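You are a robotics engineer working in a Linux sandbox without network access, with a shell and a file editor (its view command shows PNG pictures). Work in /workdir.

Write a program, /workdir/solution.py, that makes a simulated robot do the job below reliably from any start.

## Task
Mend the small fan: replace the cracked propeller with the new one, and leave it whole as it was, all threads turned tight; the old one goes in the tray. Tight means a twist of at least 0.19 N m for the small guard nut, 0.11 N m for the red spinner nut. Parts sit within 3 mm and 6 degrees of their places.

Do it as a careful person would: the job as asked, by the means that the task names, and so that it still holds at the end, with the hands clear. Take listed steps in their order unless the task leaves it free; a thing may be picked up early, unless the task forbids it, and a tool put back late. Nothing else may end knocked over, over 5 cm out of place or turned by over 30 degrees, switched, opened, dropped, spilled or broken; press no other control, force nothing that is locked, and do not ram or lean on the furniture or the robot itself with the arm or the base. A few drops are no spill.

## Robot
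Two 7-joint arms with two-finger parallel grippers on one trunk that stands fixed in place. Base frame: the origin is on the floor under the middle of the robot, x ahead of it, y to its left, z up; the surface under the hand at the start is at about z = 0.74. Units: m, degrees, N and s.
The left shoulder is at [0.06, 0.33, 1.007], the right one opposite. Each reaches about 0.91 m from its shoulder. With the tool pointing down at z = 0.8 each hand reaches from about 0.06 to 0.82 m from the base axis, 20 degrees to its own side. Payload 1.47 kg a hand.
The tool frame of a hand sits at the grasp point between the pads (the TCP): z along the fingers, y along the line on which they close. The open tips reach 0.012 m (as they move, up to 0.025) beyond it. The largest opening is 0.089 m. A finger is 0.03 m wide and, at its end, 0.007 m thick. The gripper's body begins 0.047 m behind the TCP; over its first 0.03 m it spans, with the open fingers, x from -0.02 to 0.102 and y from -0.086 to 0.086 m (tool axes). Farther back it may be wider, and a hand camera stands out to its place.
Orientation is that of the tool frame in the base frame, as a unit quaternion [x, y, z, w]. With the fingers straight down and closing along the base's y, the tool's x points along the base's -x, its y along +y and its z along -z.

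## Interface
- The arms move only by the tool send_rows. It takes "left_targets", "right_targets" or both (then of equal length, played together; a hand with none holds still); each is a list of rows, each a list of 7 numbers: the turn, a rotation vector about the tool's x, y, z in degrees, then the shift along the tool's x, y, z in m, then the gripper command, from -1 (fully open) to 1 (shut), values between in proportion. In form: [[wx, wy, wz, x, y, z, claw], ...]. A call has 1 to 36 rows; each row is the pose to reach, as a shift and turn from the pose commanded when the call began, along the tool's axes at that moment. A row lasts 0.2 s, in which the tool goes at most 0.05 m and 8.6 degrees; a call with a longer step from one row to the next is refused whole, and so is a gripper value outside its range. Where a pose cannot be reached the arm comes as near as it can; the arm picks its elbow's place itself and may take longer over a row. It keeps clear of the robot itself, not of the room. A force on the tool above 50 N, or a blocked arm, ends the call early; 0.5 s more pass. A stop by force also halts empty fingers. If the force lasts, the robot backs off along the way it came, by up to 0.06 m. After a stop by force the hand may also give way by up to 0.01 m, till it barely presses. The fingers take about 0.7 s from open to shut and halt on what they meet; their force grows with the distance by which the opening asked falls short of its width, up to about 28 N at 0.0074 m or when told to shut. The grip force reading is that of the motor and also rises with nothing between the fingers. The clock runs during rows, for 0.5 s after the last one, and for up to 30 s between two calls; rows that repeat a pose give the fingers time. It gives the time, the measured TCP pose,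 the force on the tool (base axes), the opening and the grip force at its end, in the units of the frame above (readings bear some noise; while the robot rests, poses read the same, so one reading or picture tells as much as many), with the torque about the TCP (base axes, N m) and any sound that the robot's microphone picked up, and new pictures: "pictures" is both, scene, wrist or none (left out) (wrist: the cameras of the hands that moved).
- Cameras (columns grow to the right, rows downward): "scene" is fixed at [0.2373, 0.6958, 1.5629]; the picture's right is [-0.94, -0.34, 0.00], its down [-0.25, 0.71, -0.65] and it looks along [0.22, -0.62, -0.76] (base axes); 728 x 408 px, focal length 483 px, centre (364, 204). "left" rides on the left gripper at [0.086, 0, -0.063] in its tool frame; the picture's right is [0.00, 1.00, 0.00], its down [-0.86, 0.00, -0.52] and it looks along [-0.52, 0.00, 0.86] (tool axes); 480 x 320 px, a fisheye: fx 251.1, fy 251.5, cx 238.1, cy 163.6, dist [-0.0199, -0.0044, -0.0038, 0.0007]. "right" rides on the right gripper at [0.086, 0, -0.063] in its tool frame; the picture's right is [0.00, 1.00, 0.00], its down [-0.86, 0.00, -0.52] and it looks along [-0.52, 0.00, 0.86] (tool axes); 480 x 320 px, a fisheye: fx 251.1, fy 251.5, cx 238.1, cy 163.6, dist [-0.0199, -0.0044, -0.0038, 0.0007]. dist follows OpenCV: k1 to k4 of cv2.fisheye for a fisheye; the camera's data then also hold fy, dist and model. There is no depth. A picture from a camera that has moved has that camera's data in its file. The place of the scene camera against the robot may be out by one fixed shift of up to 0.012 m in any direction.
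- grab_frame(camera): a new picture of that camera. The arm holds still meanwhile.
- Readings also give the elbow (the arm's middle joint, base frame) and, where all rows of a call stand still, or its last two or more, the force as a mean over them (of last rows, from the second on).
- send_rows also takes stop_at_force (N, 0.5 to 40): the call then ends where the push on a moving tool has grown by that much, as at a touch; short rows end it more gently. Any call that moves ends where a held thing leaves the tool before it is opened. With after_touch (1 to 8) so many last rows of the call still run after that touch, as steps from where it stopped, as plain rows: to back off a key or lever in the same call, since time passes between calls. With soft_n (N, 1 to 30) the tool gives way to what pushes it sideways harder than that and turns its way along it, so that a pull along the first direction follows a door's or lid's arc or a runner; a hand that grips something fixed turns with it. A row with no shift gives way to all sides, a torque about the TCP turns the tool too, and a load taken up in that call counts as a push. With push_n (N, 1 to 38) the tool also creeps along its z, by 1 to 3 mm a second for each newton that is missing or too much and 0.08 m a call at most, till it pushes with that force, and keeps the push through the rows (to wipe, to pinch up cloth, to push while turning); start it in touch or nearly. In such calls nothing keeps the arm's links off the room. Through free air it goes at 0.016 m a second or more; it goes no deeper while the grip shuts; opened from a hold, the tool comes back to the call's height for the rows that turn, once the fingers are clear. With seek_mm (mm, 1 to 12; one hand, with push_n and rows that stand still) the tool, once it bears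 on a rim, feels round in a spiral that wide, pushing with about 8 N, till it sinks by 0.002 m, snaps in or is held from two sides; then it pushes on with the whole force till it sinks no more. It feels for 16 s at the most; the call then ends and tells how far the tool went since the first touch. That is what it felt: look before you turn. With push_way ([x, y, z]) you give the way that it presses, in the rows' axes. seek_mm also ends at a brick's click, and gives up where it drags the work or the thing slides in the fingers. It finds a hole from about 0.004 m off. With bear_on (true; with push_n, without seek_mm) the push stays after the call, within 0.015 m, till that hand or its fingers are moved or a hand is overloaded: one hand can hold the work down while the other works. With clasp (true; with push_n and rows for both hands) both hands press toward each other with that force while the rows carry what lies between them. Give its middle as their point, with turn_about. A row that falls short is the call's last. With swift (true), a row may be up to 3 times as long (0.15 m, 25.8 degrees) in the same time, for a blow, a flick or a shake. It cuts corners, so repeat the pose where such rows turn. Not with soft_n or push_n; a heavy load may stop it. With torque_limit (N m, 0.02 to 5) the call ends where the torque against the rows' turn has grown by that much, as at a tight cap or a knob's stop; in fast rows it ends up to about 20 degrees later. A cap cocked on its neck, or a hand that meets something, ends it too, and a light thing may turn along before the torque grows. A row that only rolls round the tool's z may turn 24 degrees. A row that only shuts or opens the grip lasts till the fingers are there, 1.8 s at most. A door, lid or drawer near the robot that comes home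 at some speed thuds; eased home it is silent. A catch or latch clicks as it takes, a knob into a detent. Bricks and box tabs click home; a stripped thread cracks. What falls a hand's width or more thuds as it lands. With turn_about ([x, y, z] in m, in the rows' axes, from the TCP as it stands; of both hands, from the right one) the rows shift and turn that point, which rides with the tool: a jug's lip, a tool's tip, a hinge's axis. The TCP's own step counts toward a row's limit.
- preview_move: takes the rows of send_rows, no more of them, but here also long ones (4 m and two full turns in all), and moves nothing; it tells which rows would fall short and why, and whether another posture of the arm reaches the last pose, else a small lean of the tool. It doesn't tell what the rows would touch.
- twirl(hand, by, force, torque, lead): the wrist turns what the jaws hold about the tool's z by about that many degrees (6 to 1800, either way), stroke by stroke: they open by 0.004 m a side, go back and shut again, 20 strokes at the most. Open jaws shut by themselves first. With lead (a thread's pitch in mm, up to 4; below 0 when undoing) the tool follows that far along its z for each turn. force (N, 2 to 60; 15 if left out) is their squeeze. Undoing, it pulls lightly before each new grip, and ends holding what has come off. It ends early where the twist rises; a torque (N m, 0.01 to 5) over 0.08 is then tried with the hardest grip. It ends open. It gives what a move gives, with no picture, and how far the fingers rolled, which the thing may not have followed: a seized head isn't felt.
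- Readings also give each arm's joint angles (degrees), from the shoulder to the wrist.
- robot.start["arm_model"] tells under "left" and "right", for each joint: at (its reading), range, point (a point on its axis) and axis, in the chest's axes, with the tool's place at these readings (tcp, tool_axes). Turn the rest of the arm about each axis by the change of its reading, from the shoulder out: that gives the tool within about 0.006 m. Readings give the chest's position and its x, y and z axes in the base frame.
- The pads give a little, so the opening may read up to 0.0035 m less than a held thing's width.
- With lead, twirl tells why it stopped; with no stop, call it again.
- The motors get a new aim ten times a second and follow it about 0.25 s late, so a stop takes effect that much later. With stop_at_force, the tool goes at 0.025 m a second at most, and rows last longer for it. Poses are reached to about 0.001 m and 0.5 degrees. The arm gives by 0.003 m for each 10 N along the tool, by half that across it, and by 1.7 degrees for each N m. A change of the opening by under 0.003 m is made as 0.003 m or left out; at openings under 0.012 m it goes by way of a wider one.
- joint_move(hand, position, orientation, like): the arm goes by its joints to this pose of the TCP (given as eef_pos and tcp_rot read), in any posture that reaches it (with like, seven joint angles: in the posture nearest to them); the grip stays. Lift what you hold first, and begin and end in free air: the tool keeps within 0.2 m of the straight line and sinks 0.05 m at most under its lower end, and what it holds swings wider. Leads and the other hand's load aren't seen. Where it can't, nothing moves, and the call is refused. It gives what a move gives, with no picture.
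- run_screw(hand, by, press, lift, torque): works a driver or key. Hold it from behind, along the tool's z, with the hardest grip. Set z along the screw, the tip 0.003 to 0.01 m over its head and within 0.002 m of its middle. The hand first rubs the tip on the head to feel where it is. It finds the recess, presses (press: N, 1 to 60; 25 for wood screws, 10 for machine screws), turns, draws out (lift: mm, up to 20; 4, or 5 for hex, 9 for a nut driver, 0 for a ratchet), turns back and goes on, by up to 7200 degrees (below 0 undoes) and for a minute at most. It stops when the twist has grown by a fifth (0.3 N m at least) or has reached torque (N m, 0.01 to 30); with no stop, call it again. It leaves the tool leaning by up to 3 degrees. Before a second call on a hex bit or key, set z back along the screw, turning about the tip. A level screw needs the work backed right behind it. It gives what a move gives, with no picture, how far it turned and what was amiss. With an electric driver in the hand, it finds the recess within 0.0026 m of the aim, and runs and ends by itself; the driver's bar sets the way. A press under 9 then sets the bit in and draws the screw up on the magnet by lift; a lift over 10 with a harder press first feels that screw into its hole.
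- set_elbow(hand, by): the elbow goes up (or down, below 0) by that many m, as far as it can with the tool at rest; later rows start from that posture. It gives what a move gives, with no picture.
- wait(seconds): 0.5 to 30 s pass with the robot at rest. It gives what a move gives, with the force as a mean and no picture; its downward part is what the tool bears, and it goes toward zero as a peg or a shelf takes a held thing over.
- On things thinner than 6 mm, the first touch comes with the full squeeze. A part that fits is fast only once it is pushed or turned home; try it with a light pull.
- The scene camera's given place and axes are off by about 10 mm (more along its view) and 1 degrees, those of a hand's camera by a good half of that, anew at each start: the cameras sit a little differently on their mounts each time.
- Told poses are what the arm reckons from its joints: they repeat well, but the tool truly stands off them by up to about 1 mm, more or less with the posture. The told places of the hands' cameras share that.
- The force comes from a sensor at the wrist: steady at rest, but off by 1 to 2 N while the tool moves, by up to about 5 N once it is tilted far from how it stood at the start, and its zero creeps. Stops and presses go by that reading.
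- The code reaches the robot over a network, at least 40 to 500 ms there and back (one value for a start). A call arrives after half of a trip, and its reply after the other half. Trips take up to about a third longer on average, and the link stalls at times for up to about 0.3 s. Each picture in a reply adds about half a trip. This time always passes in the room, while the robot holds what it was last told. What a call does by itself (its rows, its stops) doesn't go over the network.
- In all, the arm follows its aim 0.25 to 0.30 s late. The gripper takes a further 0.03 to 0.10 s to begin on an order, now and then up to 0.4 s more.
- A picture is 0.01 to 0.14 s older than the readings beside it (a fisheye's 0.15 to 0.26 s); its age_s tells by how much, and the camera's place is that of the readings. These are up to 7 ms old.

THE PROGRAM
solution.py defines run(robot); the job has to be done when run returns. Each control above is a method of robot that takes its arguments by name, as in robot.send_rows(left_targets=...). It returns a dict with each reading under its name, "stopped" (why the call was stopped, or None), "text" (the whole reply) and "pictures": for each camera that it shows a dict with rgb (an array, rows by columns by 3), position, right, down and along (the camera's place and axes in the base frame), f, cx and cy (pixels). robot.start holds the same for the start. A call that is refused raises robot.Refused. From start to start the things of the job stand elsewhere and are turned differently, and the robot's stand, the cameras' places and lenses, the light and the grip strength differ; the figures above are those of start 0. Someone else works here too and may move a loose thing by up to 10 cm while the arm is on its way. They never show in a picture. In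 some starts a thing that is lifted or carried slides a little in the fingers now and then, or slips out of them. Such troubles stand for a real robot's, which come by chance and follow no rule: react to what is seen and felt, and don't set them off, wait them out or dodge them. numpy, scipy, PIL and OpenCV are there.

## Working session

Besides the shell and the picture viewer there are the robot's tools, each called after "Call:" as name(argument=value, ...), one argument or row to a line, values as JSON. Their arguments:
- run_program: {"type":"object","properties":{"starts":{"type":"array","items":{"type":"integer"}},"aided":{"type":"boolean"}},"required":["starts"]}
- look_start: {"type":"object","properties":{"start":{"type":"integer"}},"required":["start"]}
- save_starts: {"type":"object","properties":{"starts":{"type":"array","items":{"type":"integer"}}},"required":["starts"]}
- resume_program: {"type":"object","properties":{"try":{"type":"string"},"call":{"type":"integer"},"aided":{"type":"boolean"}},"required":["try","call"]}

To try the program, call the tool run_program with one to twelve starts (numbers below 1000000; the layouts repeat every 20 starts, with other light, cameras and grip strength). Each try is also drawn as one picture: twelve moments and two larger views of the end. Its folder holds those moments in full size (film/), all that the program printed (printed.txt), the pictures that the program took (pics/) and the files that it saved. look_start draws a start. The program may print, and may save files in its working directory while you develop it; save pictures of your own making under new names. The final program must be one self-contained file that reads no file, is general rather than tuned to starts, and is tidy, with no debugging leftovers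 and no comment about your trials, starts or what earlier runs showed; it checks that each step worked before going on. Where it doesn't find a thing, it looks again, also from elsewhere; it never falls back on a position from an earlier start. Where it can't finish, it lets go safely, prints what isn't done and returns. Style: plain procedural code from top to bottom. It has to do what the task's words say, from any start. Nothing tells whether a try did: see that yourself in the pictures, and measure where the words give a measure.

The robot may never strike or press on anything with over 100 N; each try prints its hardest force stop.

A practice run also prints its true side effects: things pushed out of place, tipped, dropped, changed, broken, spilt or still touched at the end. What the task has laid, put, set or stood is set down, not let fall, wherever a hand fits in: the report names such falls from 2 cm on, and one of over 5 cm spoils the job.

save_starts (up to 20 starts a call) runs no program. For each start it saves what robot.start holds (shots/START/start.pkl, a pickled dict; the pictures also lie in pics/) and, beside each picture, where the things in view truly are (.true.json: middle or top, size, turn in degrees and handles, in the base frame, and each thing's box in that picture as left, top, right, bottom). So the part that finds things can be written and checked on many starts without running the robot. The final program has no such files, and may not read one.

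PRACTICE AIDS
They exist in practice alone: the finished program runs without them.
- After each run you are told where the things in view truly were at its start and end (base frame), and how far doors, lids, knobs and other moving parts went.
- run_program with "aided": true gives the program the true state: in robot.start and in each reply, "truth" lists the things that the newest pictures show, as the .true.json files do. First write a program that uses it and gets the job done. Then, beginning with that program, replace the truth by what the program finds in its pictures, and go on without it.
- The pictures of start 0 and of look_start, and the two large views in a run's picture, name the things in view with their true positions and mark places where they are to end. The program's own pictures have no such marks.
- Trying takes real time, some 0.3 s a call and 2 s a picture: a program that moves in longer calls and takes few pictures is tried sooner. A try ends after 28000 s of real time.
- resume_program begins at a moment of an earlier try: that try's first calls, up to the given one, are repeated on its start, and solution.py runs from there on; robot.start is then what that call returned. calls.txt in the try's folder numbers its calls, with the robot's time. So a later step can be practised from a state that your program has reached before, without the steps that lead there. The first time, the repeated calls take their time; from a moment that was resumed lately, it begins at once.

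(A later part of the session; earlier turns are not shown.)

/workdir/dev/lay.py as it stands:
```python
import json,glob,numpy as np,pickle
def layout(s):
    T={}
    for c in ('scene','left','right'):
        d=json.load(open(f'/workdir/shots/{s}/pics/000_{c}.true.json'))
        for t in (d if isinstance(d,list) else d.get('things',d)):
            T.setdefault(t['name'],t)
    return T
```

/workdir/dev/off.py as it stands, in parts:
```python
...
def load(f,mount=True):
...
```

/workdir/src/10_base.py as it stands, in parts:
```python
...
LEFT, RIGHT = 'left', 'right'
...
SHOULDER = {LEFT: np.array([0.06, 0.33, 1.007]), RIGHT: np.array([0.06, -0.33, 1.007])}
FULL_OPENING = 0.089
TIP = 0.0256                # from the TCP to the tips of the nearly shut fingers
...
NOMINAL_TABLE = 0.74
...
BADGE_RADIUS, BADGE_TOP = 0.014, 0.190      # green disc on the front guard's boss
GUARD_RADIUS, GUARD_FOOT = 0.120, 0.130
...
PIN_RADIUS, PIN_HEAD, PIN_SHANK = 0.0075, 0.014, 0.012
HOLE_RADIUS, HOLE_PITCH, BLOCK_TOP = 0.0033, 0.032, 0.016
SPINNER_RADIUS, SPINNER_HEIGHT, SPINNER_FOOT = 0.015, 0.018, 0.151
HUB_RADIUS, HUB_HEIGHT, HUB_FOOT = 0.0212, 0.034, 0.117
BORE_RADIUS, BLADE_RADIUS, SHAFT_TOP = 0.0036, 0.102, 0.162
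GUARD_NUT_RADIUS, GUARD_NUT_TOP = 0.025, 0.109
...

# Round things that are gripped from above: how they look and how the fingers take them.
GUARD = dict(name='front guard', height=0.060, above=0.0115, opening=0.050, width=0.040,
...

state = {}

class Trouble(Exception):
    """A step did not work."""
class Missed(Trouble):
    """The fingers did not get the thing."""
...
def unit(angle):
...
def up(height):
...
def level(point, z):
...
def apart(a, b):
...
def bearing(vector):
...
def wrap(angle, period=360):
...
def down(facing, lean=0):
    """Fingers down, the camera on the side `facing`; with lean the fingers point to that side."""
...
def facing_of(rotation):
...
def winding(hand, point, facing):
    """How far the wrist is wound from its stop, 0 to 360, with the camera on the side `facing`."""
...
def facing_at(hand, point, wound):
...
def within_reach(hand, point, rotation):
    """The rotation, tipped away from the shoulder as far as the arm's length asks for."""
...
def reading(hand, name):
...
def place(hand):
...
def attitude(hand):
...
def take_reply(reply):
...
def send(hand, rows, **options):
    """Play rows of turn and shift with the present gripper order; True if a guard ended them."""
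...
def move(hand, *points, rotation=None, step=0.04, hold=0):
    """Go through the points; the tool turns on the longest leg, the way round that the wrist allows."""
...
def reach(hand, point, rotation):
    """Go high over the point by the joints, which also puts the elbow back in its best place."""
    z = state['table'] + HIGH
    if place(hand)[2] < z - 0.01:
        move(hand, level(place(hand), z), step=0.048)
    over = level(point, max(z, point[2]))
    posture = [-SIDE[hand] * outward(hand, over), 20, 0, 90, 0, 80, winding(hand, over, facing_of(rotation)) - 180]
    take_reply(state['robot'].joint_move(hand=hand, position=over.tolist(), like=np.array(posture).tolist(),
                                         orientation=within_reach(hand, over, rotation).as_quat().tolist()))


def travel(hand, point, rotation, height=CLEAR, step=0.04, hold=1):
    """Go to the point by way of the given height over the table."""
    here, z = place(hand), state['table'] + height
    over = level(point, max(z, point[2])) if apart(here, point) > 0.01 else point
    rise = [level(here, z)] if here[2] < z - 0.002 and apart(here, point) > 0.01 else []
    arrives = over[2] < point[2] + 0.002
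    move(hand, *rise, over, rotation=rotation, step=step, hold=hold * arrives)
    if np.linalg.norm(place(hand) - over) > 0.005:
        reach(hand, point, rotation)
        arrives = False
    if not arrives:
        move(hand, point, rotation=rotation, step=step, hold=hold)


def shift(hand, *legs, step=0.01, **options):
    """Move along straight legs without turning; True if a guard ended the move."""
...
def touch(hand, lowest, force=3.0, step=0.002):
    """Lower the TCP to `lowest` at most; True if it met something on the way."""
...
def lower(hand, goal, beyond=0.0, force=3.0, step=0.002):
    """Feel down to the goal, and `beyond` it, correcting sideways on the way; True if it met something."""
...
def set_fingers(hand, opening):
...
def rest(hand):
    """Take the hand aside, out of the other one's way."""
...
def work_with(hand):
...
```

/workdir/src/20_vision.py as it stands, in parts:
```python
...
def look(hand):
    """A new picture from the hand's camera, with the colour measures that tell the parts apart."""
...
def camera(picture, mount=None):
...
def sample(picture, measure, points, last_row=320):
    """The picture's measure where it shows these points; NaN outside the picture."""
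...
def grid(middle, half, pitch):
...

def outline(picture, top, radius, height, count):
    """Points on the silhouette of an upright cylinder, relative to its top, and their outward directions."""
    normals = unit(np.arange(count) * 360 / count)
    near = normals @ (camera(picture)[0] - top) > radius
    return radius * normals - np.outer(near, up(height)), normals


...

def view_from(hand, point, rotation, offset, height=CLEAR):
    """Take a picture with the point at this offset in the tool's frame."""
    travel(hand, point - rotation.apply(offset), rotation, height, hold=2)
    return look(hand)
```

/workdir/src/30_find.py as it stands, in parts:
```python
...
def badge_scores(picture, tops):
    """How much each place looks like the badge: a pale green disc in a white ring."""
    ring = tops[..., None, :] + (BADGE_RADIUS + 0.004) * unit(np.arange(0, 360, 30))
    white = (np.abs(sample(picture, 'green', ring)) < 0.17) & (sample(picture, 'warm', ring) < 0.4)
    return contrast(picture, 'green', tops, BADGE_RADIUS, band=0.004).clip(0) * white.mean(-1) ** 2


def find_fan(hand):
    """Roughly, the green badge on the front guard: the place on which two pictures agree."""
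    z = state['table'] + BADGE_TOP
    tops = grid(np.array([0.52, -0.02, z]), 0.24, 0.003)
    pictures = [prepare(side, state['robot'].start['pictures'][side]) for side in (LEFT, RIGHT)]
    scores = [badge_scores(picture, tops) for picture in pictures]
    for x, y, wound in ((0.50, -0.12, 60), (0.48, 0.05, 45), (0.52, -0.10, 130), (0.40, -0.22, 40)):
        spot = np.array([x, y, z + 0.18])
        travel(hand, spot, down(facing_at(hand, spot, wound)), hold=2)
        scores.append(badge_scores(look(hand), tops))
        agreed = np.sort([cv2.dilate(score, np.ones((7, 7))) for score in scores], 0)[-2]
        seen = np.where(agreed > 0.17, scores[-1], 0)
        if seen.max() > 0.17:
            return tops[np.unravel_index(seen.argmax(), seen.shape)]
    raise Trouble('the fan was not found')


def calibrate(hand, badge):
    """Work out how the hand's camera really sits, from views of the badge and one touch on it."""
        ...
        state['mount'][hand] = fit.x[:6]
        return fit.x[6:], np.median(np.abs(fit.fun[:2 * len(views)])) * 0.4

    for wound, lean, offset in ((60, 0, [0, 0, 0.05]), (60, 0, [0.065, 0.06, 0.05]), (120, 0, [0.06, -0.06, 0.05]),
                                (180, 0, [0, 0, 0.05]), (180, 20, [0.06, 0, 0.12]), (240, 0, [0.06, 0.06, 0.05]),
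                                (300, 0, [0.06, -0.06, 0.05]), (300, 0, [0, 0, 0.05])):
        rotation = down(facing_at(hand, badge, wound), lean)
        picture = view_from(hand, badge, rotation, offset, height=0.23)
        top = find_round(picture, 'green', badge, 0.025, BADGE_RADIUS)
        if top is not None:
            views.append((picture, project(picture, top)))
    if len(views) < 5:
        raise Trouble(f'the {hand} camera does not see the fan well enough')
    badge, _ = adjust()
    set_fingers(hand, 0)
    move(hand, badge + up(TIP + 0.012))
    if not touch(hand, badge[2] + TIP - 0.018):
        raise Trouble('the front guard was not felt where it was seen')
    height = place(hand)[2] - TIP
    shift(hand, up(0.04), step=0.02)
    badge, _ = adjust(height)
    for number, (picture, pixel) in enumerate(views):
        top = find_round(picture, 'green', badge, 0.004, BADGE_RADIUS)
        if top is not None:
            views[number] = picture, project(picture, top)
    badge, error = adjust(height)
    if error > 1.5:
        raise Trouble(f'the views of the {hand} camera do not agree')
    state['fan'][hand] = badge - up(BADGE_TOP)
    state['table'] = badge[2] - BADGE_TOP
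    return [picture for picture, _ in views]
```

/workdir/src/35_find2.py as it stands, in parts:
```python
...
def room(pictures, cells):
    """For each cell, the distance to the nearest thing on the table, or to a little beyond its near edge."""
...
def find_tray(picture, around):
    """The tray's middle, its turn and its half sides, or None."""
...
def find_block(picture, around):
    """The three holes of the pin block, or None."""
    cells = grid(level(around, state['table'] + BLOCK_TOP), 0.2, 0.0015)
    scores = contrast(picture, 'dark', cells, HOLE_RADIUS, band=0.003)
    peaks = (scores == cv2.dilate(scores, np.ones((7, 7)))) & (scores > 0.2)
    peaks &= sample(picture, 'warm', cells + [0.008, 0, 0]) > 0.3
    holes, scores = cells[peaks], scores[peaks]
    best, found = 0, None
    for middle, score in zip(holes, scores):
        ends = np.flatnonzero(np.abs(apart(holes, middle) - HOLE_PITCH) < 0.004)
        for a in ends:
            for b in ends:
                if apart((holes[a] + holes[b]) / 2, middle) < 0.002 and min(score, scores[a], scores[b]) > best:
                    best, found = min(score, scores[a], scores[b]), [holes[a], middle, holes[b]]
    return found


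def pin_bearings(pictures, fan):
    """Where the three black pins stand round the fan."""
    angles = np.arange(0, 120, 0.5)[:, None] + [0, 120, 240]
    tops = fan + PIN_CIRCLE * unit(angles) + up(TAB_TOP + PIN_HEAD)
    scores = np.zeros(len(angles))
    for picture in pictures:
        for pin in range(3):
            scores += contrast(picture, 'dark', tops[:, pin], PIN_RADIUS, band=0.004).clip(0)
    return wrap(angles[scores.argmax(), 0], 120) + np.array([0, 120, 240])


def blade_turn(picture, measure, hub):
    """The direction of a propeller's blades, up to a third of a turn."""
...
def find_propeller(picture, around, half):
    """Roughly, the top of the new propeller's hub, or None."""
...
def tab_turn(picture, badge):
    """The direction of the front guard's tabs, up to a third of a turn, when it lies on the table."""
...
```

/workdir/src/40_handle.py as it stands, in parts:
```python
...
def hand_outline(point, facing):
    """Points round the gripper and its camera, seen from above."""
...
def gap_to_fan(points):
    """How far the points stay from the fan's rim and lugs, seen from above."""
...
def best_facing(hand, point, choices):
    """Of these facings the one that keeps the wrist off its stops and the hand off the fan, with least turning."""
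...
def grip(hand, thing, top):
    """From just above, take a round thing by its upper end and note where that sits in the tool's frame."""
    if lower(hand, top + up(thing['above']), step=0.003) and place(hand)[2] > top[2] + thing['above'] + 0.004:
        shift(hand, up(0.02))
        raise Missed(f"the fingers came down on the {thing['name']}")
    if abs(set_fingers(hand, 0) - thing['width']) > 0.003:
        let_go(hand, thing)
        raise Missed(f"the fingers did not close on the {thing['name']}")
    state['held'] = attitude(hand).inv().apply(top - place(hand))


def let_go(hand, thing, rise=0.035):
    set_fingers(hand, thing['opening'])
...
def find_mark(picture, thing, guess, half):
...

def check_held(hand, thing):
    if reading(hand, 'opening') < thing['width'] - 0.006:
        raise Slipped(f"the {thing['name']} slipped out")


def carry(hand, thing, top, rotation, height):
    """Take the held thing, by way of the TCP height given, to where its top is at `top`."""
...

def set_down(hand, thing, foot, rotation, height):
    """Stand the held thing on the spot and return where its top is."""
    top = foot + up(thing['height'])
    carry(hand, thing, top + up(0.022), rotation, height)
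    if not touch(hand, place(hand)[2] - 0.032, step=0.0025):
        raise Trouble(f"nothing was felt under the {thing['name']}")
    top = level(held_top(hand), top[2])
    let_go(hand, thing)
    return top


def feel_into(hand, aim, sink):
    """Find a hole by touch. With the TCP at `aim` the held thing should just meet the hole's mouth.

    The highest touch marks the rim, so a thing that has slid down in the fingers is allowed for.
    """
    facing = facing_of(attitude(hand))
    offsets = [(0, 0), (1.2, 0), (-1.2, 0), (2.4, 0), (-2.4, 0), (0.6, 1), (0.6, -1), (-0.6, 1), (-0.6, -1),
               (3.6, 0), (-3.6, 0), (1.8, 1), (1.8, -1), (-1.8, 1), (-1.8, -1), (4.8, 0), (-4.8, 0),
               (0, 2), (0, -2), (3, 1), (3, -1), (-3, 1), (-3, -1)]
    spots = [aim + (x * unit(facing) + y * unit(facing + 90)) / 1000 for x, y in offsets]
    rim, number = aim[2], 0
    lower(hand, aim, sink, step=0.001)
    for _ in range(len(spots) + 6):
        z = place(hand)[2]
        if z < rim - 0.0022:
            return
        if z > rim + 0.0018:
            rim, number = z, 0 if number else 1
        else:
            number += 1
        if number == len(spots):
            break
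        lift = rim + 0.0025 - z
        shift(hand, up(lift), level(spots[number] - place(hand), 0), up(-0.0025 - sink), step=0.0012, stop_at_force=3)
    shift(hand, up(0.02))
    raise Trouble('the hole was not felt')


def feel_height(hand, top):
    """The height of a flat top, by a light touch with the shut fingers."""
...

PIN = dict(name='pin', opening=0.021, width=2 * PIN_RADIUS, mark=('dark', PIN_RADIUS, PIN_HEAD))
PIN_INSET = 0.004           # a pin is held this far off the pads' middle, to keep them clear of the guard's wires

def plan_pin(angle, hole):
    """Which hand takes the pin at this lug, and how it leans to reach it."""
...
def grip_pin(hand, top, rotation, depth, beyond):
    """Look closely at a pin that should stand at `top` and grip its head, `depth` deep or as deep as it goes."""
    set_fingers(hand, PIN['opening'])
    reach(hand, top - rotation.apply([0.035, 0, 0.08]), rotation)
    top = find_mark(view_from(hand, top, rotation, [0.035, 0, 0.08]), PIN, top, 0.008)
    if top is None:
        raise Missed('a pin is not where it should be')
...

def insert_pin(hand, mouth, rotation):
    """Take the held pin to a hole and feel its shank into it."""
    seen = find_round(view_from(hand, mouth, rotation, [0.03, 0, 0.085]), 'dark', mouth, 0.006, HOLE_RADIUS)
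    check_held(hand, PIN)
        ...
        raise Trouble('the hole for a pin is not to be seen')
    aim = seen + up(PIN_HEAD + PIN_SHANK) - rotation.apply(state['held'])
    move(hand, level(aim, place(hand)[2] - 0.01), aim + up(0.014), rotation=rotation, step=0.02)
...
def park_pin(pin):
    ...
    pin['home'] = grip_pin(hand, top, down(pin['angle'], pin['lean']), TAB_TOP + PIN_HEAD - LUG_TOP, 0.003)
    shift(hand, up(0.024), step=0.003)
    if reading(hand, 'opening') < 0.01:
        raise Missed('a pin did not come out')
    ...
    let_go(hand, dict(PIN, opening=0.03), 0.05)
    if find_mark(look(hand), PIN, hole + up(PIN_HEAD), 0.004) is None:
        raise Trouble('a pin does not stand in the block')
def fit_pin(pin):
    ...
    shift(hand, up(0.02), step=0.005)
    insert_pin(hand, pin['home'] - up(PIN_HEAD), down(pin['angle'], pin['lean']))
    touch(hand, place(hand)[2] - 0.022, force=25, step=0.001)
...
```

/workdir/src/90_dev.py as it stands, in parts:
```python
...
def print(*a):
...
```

View /tmp/a.png

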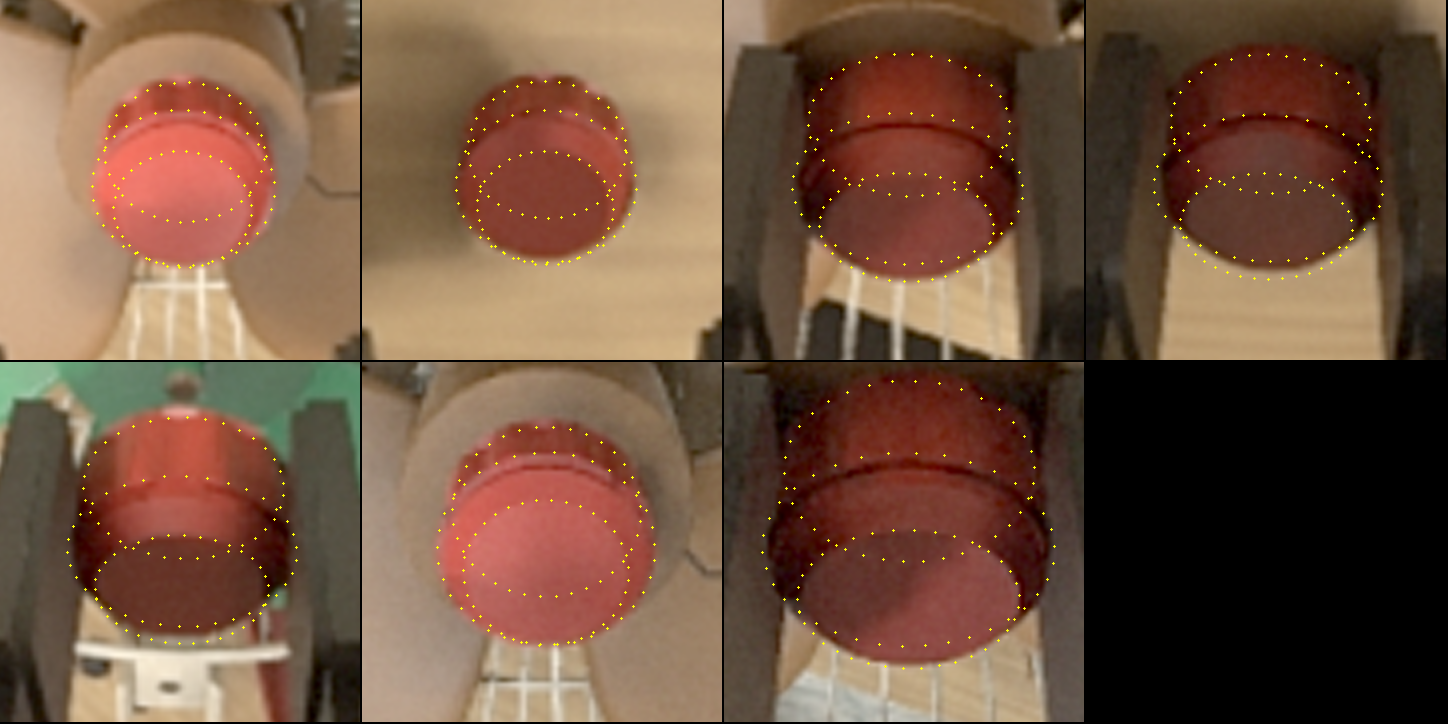

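```bash
cd /workdir && cp -r src src_v1 && python - <<'E'
import re
def edit(p,*pairs):
    s=open(p).read()
    for a,b in pairs:
        assert s.count(a)>=1,(p,a)
        s=s.replace(a,b)
    open(p,'w').write(s)
def between(p,a,b,new):
    s=open(p).read(); i=s.index(a); j=s.index(b,i) if b else len(s)
    open(p,'w').write(s[:i]+new+s[j:])

between('src/10_base.py',"# Round things that are gripped","state = {}",'''# How round things look: the colour measure in which they stand out, and rings of depth and radius.
BADGE_MARK = 'green', [(0, BADGE_RADIUS)]
BORE_MARK = 'dark', [(0, BORE_RADIUS)]
HOLE_MARK = 'dark', [(0, HOLE_RADIUS)]
PIN_MARK = 'dark', [(0, PIN_RADIUS), (PIN_HEAD, PIN_RADIUS)]
SPINNER_MARK = 'red', [(0, 0.0108), (0.006, 0.0146), (SPINNER_HEIGHT, 0.0144)]

# How the fingers take them: the TCP's height above the top, the opening before and the width in the grip.
# `twist` is the least that counts as tight, in N m.
GUARD = dict(name='front guard', mark=BADGE_MARK, height=0.060, above=0.0115, opening=0.050, width=0.040)
SPINNER = dict(name='spinner nut', mark=SPINNER_MARK, height=SPINNER_HEIGHT, above=0.0085, opening=0.042,
               width=0.029, twist=0.11)
OLD_PROPELLER = dict(name='cracked propeller', mark=BORE_MARK, height=HUB_HEIGHT, above=0.0135, opening=0.056,
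                     width=0.0424)
NEW_PROPELLER = dict(OLD_PROPELLER, name='new propeller')
GUARD_NUT = dict(name='guard nut', above=0.012, opening=0.062, width=0.049, twist=0.19)
PIN = dict(name='pin', mark=PIN_MARK, opening=0.021, width=2 * PIN_RADIUS)

''')
between('src/10_base.py',"    take_reply(state['robot'].joint_move","def travel",'''    rotation = within_reach(hand, over, rotation)
    for _ in range(2):
        try:
            take_reply(state['robot'].joint_move(hand=hand, position=over.tolist(), like=np.array(posture).tolist(),
                                                 orientation=rotation.as_quat().tolist()))
            return
        except state['robot'].Refused:
            move(hand, over, rotation=rotation)


''')
edit('src/10_base.py',("SPINNER_RADIUS, SPINNER_HEIGHT, SPINNER_FOOT = 0.015, 0.018, 0.151","SPINNER_HEIGHT, SPINNER_FOOT = 0.018, 0.151"))

between('src/20_vision.py',"def outline(","def view_from",'''def outline(picture, top, rings, count):
    """Points on the silhouette of an upright round thing, relative to its top, and their outward directions."""
    normals = unit(np.arange(count) * 360 / count)
    depths, radii = np.transpose(rings)
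    eye = camera(picture)[0] - top
    shrink = eye[2] / (eye[2] + depths)
    ring = (np.outer(normals @ eye, 1 - shrink) + radii * shrink).argmax(1)
    return radii[ring, None] * normals - np.outer(depths[ring], up(1)), normals


def contrast(picture, mark, tops, band):
    """For each possible top: by how much the mark's measure falls across nearly all of its silhouette."""
    measure, rings = mark
    rim, normals = outline(picture, tops.reshape(-1, 3).mean(0), rings, 16)
    points = tops[..., None, :] + rim
    fall = sample(picture, measure, points - band * normals) - sample(picture, measure, points + band * normals)
    return np.sort(np.nan_to_num(fall, nan=-1.0), -1)[..., 2:10].mean(-1)


def fit_round(picture, mark, top, band):
    """Fit the silhouette to the nearest edges: the top, the change of radius and the share of edges that agree."""
    measure, rings = mark
    steps = np.linspace(-band, band, 33)
    grown = 0.0
    for _ in range(3):
        rim, normals = outline(picture, top, rings, 48)
        profiles = sample(picture, measure, top + rim[:, None] + normals[:, None] * (grown + steps[:, None]))
        falls = np.nan_to_num(-np.gradient(profiles, axis=1))
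        strongest = falls.max(1, keepdims=True)
        weights = np.clip(falls - 0.6 * strongest, 0, None) + 1e-12
        weights *= np.abs(steps - steps[falls.argmax(1), None]) < 0.5 * band
        edges = weights @ steps / weights.sum(1)
        design = np.column_stack([normals[:, :2], np.ones(len(normals))])
        trust = np.clip(strongest[:, 0] / (np.median(strongest) + 1e-9), 0, 1)
        misses = np.zeros(len(normals))
        for _ in range(6):
            weight = trust / (1 + (misses / 0.0003) ** 2)
            change = np.linalg.lstsq(design * weight[:, None], edges * weight, rcond=None)[0]
            misses = design @ change - edges
        top = top + level(change, 0)
        grown += np.clip(change[2], -band / 2, band / 2)
    return top, grown, np.mean((np.abs(misses) < 0.0006) & (trust > 0.3))


def best_cell(cells, scores):
    return cells[np.unravel_index(scores.argmax(), scores.shape)]


def find_round(picture, mark, guess, half):
    """The top of a round thing within `half` of the guess, or None."""
    radius = np.max(mark[1], 0)[1]
    band = min(0.0025, 0.6 * radius)
    tops = grid(guess, half, max(0.6 * band, half / 70))
    scores = contrast(picture, mark, tops, band)
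    if scores.max() < 0.1:
        return None
    top, grown, agreeing = fit_round(picture, mark, best_cell(tops, scores), band)
    pixel = np.linalg.norm(camera(picture)[0] - top) / picture['f']
    if agreeing < 0.45 or abs(grown) > 0.0003 + 0.15 * radius + 1.2 * pixel:
        return None
    return top


''')
s=open('src/20_vision.py').read()
s=s.rstrip()+'''


def views_round(hand, point):
    """Pictures of the table round a point, from high up and from one side after another."""
    set_fingers(hand, FULL_OPENING)
    for wound, aside in ((180, 0.05), (80, 0.05), (280, 0.05), (180, -0.08), (40, 0.12), (320, 0.12)):
        facing = facing_at(hand, point, wound)
        reach(hand, point + aside * unit(facing), down(facing))
        yield look(hand)


'''
open('src/20_vision.py','w').write(s)

edit('src/30_find.py',("contrast(picture, 'green', tops, BADGE_RADIUS, band=0.004)","contrast(picture, BADGE_MARK, tops, 0.004)"),
 ("find_round(picture, 'green', badge, 0.025, BADGE_RADIUS)","find_round(picture, BADGE_MARK, badge, 0.025)"),
 ("find_round(picture, 'green', badge, 0.004, BADGE_RADIUS)","find_round(picture, BADGE_MARK, badge, 0.004)"),
 ("tops[np.unravel_index(seen.argmax(), seen.shape)]","best_cell(tops, seen)"))
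edit('src/35_find2.py',("contrast(picture, 'dark', cells, HOLE_RADIUS, band=0.003)","contrast(picture, HOLE_MARK, cells, 0.003)"),
 ("contrast(picture, 'dark', tops[:, pin], PIN_RADIUS, band=0.004)","contrast(picture, ('dark', [(0, PIN_RADIUS)]), tops[:, pin], 0.004)"))

between('src/40_handle.py',"    state['held'] = attitude(hand).inv().apply(top - place(hand))\n\n\ndef let_go","def check_held",'''    note_held(hand, top)


def note_held(hand, top):
    """The shut fingers centre a thing between them; along them it stays where it was seen."""
    state['held'] = attitude(hand).inv().apply(top - place(hand)) * [1, 0, 1]


def let_go(hand, thing, rise=0.035):
    set_fingers(hand, thing['opening'])
    shift(hand, up(0.012), up(rise - 0.012), step=0.012)


def held_top(hand):
    return place(hand) + attitude(hand).apply(state['held'])


def take(hand, thing, top, facing):
    """Grip a thing whose place is well known."""
    set_fingers(hand, thing['opening'])
    reach(hand, top, down(facing))
    move(hand, top + up(0.04), rotation=down(facing))
    grip(hand, thing, top)


def pick(hand, thing, top, facing):
    """Look closely at a thing that should be at `top` and grip it."""
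    rotation = down(facing)
    set_fingers(hand, thing['opening'])
    reach(hand, top, rotation)
    top = find_round(view_from(hand, top, rotation, [0.02, 0, 0.06]), thing['mark'], top, 0.012)
    if top is None:
        raise Missed(f"the {thing['name']} is not where it was seen")
    move(hand, top + up(0.04), rotation=rotation)
    grip(hand, thing, top)


''')
between('src/40_handle.py',"def set_down","def feel_into",'''def set_down(hand, thing, foot, rotation, height):
    """Stand the held thing on the spot and note where its top is."""
    top = foot + up(thing['height'])
    carry(hand, thing, top + up(0.05), rotation, height)
    if not touch(hand, place(hand)[2] - 0.06, step=0.003):
        raise Trouble(f"nothing was felt under the {thing['name']}")
    if held_top(hand)[2] > top[2] + 0.013:
        raise Trouble(f"something is in the way of the {thing['name']}")
    state['at'][thing['name']] = level(held_top(hand), top[2])
    let_go(hand, thing)


''')
edit('src/40_handle.py',("PIN = dict(name='pin', opening=0.021, width=2 * PIN_RADIUS, mark=('dark', PIN_RADIUS, PIN_HEAD))\n",""),
 ("top = find_mark(view_from(hand, top, rotation, [0.035, 0, 0.08]), PIN, top, 0.008)","top = find_round(view_from(hand, top, rotation, [0.035, 0, 0.08]), PIN_MARK, top, 0.008)"),
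 ("    state['held'] = attitude(hand).inv().apply(top - place(hand))\n    return top","    note_held(hand, top)\n    return top"),
 ("def insert_pin(hand, mouth, rotation):\n    \"\"\"Take the held pin to a hole and feel its shank into it.\"\"\"","def insert_pin(hand, mouth, rotation, trust=1.0):\n    \"\"\"Take the held pin to a hole and feel its shank into it; `trust` is the weight of the hole as now seen.\"\"\""),
 ("find_round(view_from(hand, mouth, rotation, [0.03, 0, 0.085]), 'dark', mouth, 0.006, HOLE_RADIUS)","find_round(view_from(hand, mouth, rotation, [0.03, 0, 0.085]), HOLE_MARK, mouth, 0.006)"),
 ("    aim = seen + up(PIN_HEAD","    aim = mouth + trust * (seen - mouth) + up(PIN_HEAD"),
 ("    shift(hand, up(0.024), step=0.003)\n","    shift(hand, up(0.042), step=0.003)\n"),
 ("find_mark(look(hand), PIN, hole + up(PIN_HEAD), 0.004)","find_round(look(hand), PIN_MARK, hole + up(PIN_HEAD), 0.004)"))
between('src/40_handle.py',"    insert_pin(hand, pin['home']",None,'''    rotation = down(pin['angle'], pin['lean'])
    insert_pin(hand, pin['home'] - up(PIN_HEAD), rotation, 0.6)
    touch(hand, place(hand)[2] - 0.010, force=7, step=0.001)
    let_go(hand, PIN, 0.026)
    for force in (30, 38, 38):
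        if press_pin(pin, force):
            return
        grip_pin(hand, pin['home'] + up(0.006), rotation, 0.011, 0)
        let_go(hand, PIN, 0.026)
    raise Trouble('a pin did not go home')


def press_pin(pin, force):
    """Press the pin's head with the shut fingers, giving way sideways; True if it is then as low as at first."""
    hand, rotation = pin['hand'], down(pin['angle'], pin['lean'])
    set_fingers(hand, 0)
    goal = pin['home'] + PIN_INSET * unit(pin['angle']) - rotation.apply([0, 0, TIP])
    goal += up(0.006 * np.tan(np.radians(pin['lean'])))
    move(hand, goal + up(0.014), rotation=rotation, hold=1)
    send(hand, [[0] * 6] * 16, push_n=force, soft_n=1, push_way=rotation.inv().apply(up(-1)).tolist())
    proud = place(hand)[2] - goal[2]
    snapped = 'snap' in state['now']['text']
    print('done: pin pressed', snapped, proud)
    shift(hand, up(0.06), step=0.01)
    return -0.004 < proud < (0.003 if snapped else 0.0005)


# ---------------------------------------------------------------- threads

def twirl(hand, thing, **options):
    text = take_reply(state['robot'].twirl(hand=hand, **options))['text']
    state['opening'][hand] = 0 if 'still held' in text else thing['opening']
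    return text


def unscrew(hand):
    for _ in range(6):
        if 'still held' in twirl(hand, SPINNER, by=-1500, force=28, lead=-1):
            return
    raise Trouble('the spinner nut did not come off')


def withstands(hand, twist):
    """Whether the nut between the fingers stands up to this twist within a few degrees."""
    set_fingers(hand, 0)
    zero = reading(hand, 'torque')[2]
    for _ in range(6):
        send(hand, [[0, 0, 0.5, 0, 0, 0]] * 3)
        if reading(hand, 'torque')[2] - zero > twist:
            return True
    return False


def tighten(hand, nut):
    for _ in range(7):
        text = twirl(hand, nut, by=1500, force=20, lead=1, torque=1.4 * nut['twist'])
        if 'rose to the torque' in text and withstands(hand, 1.3 * nut['twist']):
            return
    raise Trouble(f"the {nut['name']} did not get tight")


''')
E
cat > src/80_run.py <<'E'
# ---------------------------------------------------------------- looking for things

RIGHT_STATIONS = (([0.05, -0.30, 0.36], 0), ([-0.10, -0.30, 0.34], 170), ([0.0, -0.15, 0.36], 90),
                  ([0.0, -0.38, 0.38], -90))
LEFT_STATIONS = (([0.03, 0.38, 0.40], 0), ([-0.03, 0.38, 0.38], -90), ([-0.03, 0.42, 0.38], 90))


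def survey(hand, stations):
    """Pictures of the table from high up; a station is an offset from the fan and a facing."""
    set_fingers(hand, FULL_OPENING)
    for offset, facing in stations:
        reach(hand, state['fan'][hand] + offset, down(facing))
        yield look(hand)


def locate_block(hand):
    """The holes of the pin block, from left to right."""
    fan = state['fan'][hand]
    for picture in survey(hand, RIGHT_STATIONS[1:] + RIGHT_STATIONS[:1]):
        holes = find_block(picture, fan + [-0.12, -0.2, 0])
        if holes is not None:
            facing = best_facing(hand, holes[1], bearing(holes[2] - holes[0]) + np.array([0, 180]))
            picture = view_from(hand, holes[1], down(facing), [0.02, 0, 0.09])
            holes = [find_round(picture, HOLE_MARK, hole, 0.008) for hole in holes]
            if all(hole is not None for hole in holes):
                return sorted(holes, key=lambda hole: -hole[1])
    raise Trouble('the pin block was not found')


def locate_tray(hand):
    for picture in survey(hand, RIGHT_STATIONS):
        tray = find_tray(picture, state['fan'][hand] + [0, -0.28, 0])
        if tray is not None:
            return tray
    raise Trouble('the tray was not found')


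def locate_new_propeller(hand):
    """The top of the new propeller's hub and the direction of its blades."""
    fan = state['fan'][hand]
    for picture in survey(hand, LEFT_STATIONS):
        hub = find_propeller(picture, fan + [0, 0.3, 0], 0.36)
        if hub is not None:
            facing = best_facing(hand, hub + up(0.2), bearing(hub - fan) + np.array([-40, 0, 40]))
            picture = view_from(hand, hub, down(facing), [-0.02, 0, 0.21])
            hub = find_propeller(picture, hub, 0.16)
            hub = None if hub is None else find_round(picture, BORE_MARK, hub, 0.03)
            if hub is not None:
                return hub, blade_turn(picture, 'green', hub)
    raise Trouble('the new propeller was not found')


def locate_guard(hand):
    """The badge of the front guard on the table and the direction of its tabs."""
    around = state['at'][GUARD['name']]
    tops = grid(around, 0.2, 0.003)
    for picture in views_round(hand, around):
        scores = badge_scores(picture, tops)
        if scores.max() > 0.15:
            top = best_cell(tops, scores)
            picture = view_from(hand, top, down(state['lugs'][0] + 300), [-0.01, 0, 0.14])
            top = find_round(picture, BADGE_MARK, top, 0.02)
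            if top is not None:
                return top, tab_turn(picture, top)
    raise Trouble('the front guard was not found')


def locate_spinner(hand):
    around = state['at'][SPINNER['name']]
    for picture in views_round(hand, around):
        top = find_round(picture, SPINNER_MARK, around, 0.14)
        if top is not None:
            return top
    raise Trouble('the spinner nut was not found')


def spot_for_guard(hand):
    """The free place on the table with most room for the guard's rim and tabs."""
    fan = state['fan'][hand]
    cells = grid(fan + [0, 0.38, 0.008], 0.39, 0.004)
    space = np.minimum(room(list(survey(hand, LEFT_STATIONS)), cells), gap_to_fan(cells))
    gaps = [space - GUARD_RADIUS]
    for angle in state['lugs']:
        tab = np.round(-0.131 * unit(angle)[:2] / 0.004).astype(int)
        gaps.append(np.roll(space, tab, (0, 1)) - 0.009)
    gap = np.where(apart(cells, SHOULDER[hand]) < 0.64, np.min(gaps, 0), -1)
    print('done: room', gap.max())
    return level(best_cell(cells, np.minimum(gap, 0.04) - 0.03 * apart(cells, fan)), fan[2])


def spot_for_spinner(hand):
    fan = state['fan'][hand]
    cells = grid(fan + [0, -0.25, 0.008], 0.3, 0.004)
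    space = np.minimum(room(list(survey(hand, RIGHT_STATIONS[:2])), cells), apart(cells, state['holes'][1]) - 0.05)
    score = np.minimum(space, 0.06) + np.minimum(gap_to_fan(cells), 0.1) - 0.1 * apart(cells, fan + [-0.15, 0, 0])
    return level(best_cell(cells, score), fan[2])


def spot_in_tray(hand, tray):
    """Where the hub goes and which way the camera and a blade face, with most room for blades and hand."""
    middle, turn, half = tray
    hubs = grid(middle, 0.024, 0.004).reshape(-1, 1, 3)
    best = -1, None, None
    for facing in np.arange(0, 360, 5.0):
        if abs(winding(hand, middle, facing) - 180) > 155:
            continue
        lobes = hubs + 0.043 * unit(facing + np.array([0, 120, 240]))
        walls = np.minimum(half[0] - np.abs((lobes - middle) @ unit(turn)),
                           half[1] - np.abs((lobes - middle) @ unit(turn + 90))) - 0.004
        gaps = np.minimum(np.minimum(walls, gap_to_fan(lobes)).min(1) - 0.055,
                          gap_to_fan(hubs + hand_outline(np.zeros(3), facing)).min(1))
        if gaps.max() > best[0]:
            best = gaps.max(), hubs[gaps.argmax(), 0], facing
    return best[1:]


# ---------------------------------------------------------------- the job

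def get_bearings():
    hand = work_with(RIGHT)
    views = calibrate(hand, find_fan(hand))
    state['lugs'] = pin_bearings(views, state['fan'][hand])
    state['holes'] = locate_block(hand)
    calibrate(work_with(LEFT), state['fan'][RIGHT] + up(BADGE_TOP))
    state['pins'] = [plan_pin(angle, hole) for angle, hole in zip(state['lugs'], state['holes'])]


def take_guard_off():
    hand = work_with(LEFT)
    spot = spot_for_guard(hand)
    facing = state['lugs'][0] + 300
    take(hand, GUARD, state['fan'][hand] + up(BADGE_TOP), facing)
    shift(hand, up(0.015), step=0.004)
    set_down(hand, GUARD, spot, down(facing), 0.268)


def take_spinner_off():
    hand = work_with(RIGHT)
    fan = state['fan'][hand]
    spot = spot_for_spinner(hand)
    take(hand, SPINNER, fan + up(SPINNER_FOOT + SPINNER_HEIGHT), facing_at(hand, fan, 180))
    unscrew(hand)
    shift(hand, up(0.015), step=0.005)
    set_down(hand, SPINNER, spot, down(best_facing(hand, spot, np.arange(0, 360, 15))), 0.215)


def discard_old_propeller():
    hand = work_with(RIGHT)
    fan = state['fan'][hand]
    tray = locate_tray(hand)
    foot, facing = spot_in_tray(hand, tray)
    hub = fan + up(HUB_FOOT + HUB_HEIGHT)
    state['blades'] = blade_turn(view_from(hand, hub, down(facing_at(hand, fan, 100)), [0, 0, 0.14]), 'red', hub)
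    take(hand, OLD_PROPELLER, hub, best_facing(hand, hub, state['blades'] + np.array([0, 120, 240])))
    shift(hand, up(0.05), step=0.006)
    set_down(hand, OLD_PROPELLER, foot + up(0.004), down(facing), 0.235)
    print('done: tray moved', apart(locate_tray(hand)[0], tray[0]), state['blades'])


def tighten_guard_nut():
    hand = work_with(RIGHT)
    fan = state['fan'][hand]
    take(hand, GUARD_NUT, fan + up(GUARD_NUT_TOP), facing_at(hand, fan, 150))
    tighten(hand, GUARD_NUT)
    let_go(hand, GUARD_NUT, 0.09)


def fit_new_propeller():
    hand = work_with(LEFT)
    fan = state['fan'][hand]
    hub, turn = locate_new_propeller(hand)
    facing = best_facing(hand, hub, turn + np.arange(0, 360, 60))
    pick(hand, NEW_PROPELLER, hub, facing)
    shift(hand, up(0.04), unit(bearing(hub - fan)) * max(0, 0.25 - apart(hub, fan)), step=0.015)
    seat = fan + up(HUB_FOOT + HUB_HEIGHT)
    rotation = down(best_facing(hand, seat, facing + state['blades'] - turn + np.array([0, 120, 240])))
    mouth = fan + up(SHAFT_TOP + HUB_HEIGHT)
    carry(hand, NEW_PROPELLER, mouth + up(0.02), rotation, 0.235)
    feel_into(hand, mouth - rotation.apply(state['held']), 0.008)
    touch(hand, place(hand)[2] - 0.046, force=6, step=0.0025)
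    print('done: hub short by', held_top(hand)[2] - seat[2])
    let_go(hand, NEW_PROPELLER, 0.05)


def fit_spinner():
    hand = work_with(RIGHT)
    fan = state['fan'][hand]
    top = locate_spinner(hand)
    pick(hand, SPINNER, top, best_facing(hand, top, np.arange(0, 360, 15)))
    rotation = down(facing_at(hand, fan, 150))
    mouth = fan + up(SHAFT_TOP + SPINNER_HEIGHT)
    carry(hand, SPINNER, mouth + up(0.018), rotation, 0.215)
    feel_into(hand, mouth - rotation.apply(state['held']), 0.007)
    tighten(hand, SPINNER)
    let_go(hand, SPINNER)
    top = fan + up(SPINNER_FOOT + SPINNER_HEIGHT)
    print('done: spinner proud by', feel_height(hand, top) - top[2])


def fit_guard():
    hand = work_with(LEFT)
    seat = state['fan'][hand] + up(BADGE_TOP)
    top, turn = locate_guard(hand)
    lug = np.mean([wrap(bearing(pin['home'] - state['fan'][pin['hand']]) - pin['angle']) for pin in state['pins']])
    lug += state['lugs'][0]
    turn = wrap(turn - lug, 120)
    pick(hand, GUARD, top, lug + turn + 300)
    rotation = down(facing_of(attitude(hand)) - turn)
    carry(hand, GUARD, seat + up(0.025), rotation, 0.268)
    aim = seat - rotation.apply(state['held'])
    move(hand, aim + up(0.018), rotation=rotation, hold=1)
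    lower(hand, aim, 0.005, force=4)
    print('done: guard turn', turn, 'short by', held_top(hand)[2] - seat[2])
    let_go(hand, GUARD)
    print('done: guard proud by', feel_height(hand, seat) - seat[2])


def run(robot):
    state.clear()
    state.update(robot=robot, now=robot.start, table=NOMINAL_TABLE, fan={}, at={},
                 opening={LEFT: FULL_OPENING, RIGHT: FULL_OPENING}, mount={LEFT: np.zeros(6), RIGHT: np.zeros(6)})
    get_bearings()
    steps = [*[(park_pin, pin) for pin in state['pins']], (take_guard_off,), (take_spinner_off,),
             (discard_old_propeller,), (tighten_guard_nut,), (fit_new_propeller,), (fit_spinner,), (fit_guard,),
             *[(fit_pin, pin) for pin in state['pins'][::-1]]]
    for step, *arguments in steps:
        for attempt in range(3):
            try:
                step(*arguments)
                break
            except Missed as trouble:
                print(trouble)
            except Slipped as trouble:
                print(trouble, step.__name__)
                hand = LEFT if place(LEFT)[1] < 0.52 or apart(place(RIGHT), [0.3, -0.53, 0]) < 0.02 else RIGHT
                for picture, _ in zip(views_round(hand, level(place(hand), state['table'])), range(3)):
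                    pass
                return
        print('done:', step.__name__)
    rest(RIGHT)
    rest(LEFT)
E
sed -i 's/def setup(robot):\n    begin(robot)//' dev/s25.py
dev/build.sh dev; cat > /tmp/a.py <<'E'
import sys; sys.path.insert(0,'/workdir/dev')
from off import *
for run in ('016_start20','016_start25','016_start47','015_start21'):
  for n in (34,43):
    if n>35 and run[-2:] in('47','21'): continue
    p=load(f'/workdir/runs/{run}/p{n:03d}.pkl'); h=p['hand']
    t=[t for t in p['d']['truth'] if 'spinner' in t['name']][0]
    top=np.array(t['centre']); top[2]=t['foot_top_z'][1]-0.001
    if n<40: top=state['fan'][h]+up(.169)
    s=find_round(p,SPINNER_MARK,top,.012); print(run,n,((s-top)*1000).round(1), fit_round(p,SPINNER_MARK,s,.0025)[1:])
for run in ('016_start20','016_start25'):
  for n in (36,37):
    p=load(f'/workdir/runs/{run}/p{n:03d}.pkl'); h=p['hand']
    t=[t for t in p['d']['truth'] if 'spinner' in t['name']]
    if t:
        top=np.array(t[0]['centre']); top[2]=.757; s=find_round(p,SPINNER_MARK,top,.14); print(run,n,p['d']['where'],top,s)
E
python /tmp/a.py
```

```text
1134 solution.py
016_start20 34 [0.2 0.2 0. ] (np.float64(-0.0001499004168908414), np.float64(0.8958333333333334))
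016_start20 43 [-0.9 -0.4  0. ] (np.float64(-0.00024712679020009586), np.float64(0.9583333333333334))
016_start25 34 [-0.4 -0.1  0. ] (np.float64(-8.592443617901064e-06), np.float64(0.8958333333333334))
016_start25 43 [-1.2 -0.2  0. ] (np.float64(-0.00016777285113661258), np.float64(0.9583333333333334))
016_start47 34 [0.1 0.1 0. ] (np.float64(0.0001521246933142294), np.float64(0.9583333333333334))
015_start21 34 [-0.3 -0.3  0. ] (np.float64(2.2724133191979575e-05), np.float64(0.8125))
016_start20 36 locate_tray/survey/look [ 0.268 -0.183  0.757] None
016_start20 37 view_from/look [ 0.268 -0.183  0.757] [ 0.26673751 -0.18365182  0.757     ]
016_start25 36 locate_tray/survey/look [ 0.373 -0.085  0.757] [ 0.3689236  -0.08160082  0.757     ]
016_start25 37 view_from/look [ 0.373 -0.085  0.757] [ 0.36965198 -0.0866652   0.757     ]
```

```bash
cd /workdir && nproc; python - <<'E'
import sys; sys.path.insert(0,'dev')
from lay import *
for s in range(20):
    T=layout(s); c=T['red spinner nut']['centre'] if 'red spinner nut' in T else None
    print(s,c and c[:2],T['new propeller']['centre'][:2],end=' | ')
E
```

```text
2
0 [0.455, -0.07] [0.4, 0.251] | 1 [0.505, 0.03] [0.54, 0.278] | 2 [0.555, 0.08] [0.535, 0.351] | 3 [0.455, 0.03] [0.42, 0.304] | 4 [0.555, -0.07] [0.576, 0.21] | 5 [0.555, 0.03] [0.587, 0.399] | 6 [0.505, -0.02] [0.511, 0.295] | 7 [0.605, 0.03] [0.532, 0.327] | 8 [0.555, 0.03] [0.499, 0.286] | 9 [0.455, -0.07] [0.377, 0.289] | 10 [0.455, 0.03] [0.436, 0.39] | 11 [0.555, 0.08] [0.485, 0.367] | 12 [0.555, -0.02] [0.543, 0.301] | 13 None [0.473, 0.413] | 14 [0.455, -0.12] [0.447, 0.149] | 15 [0.605, 0.03] [0.687, 0.223] | 16 [0.505, 0.03] [0.481, 0.244] | 17 [0.505, 0.03] [0.47, 0.329] | 18 [0.455, -0.02] [0.452, 0.231] | 19 [0.505, -0.02] [0.415, 0.291] | 
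```

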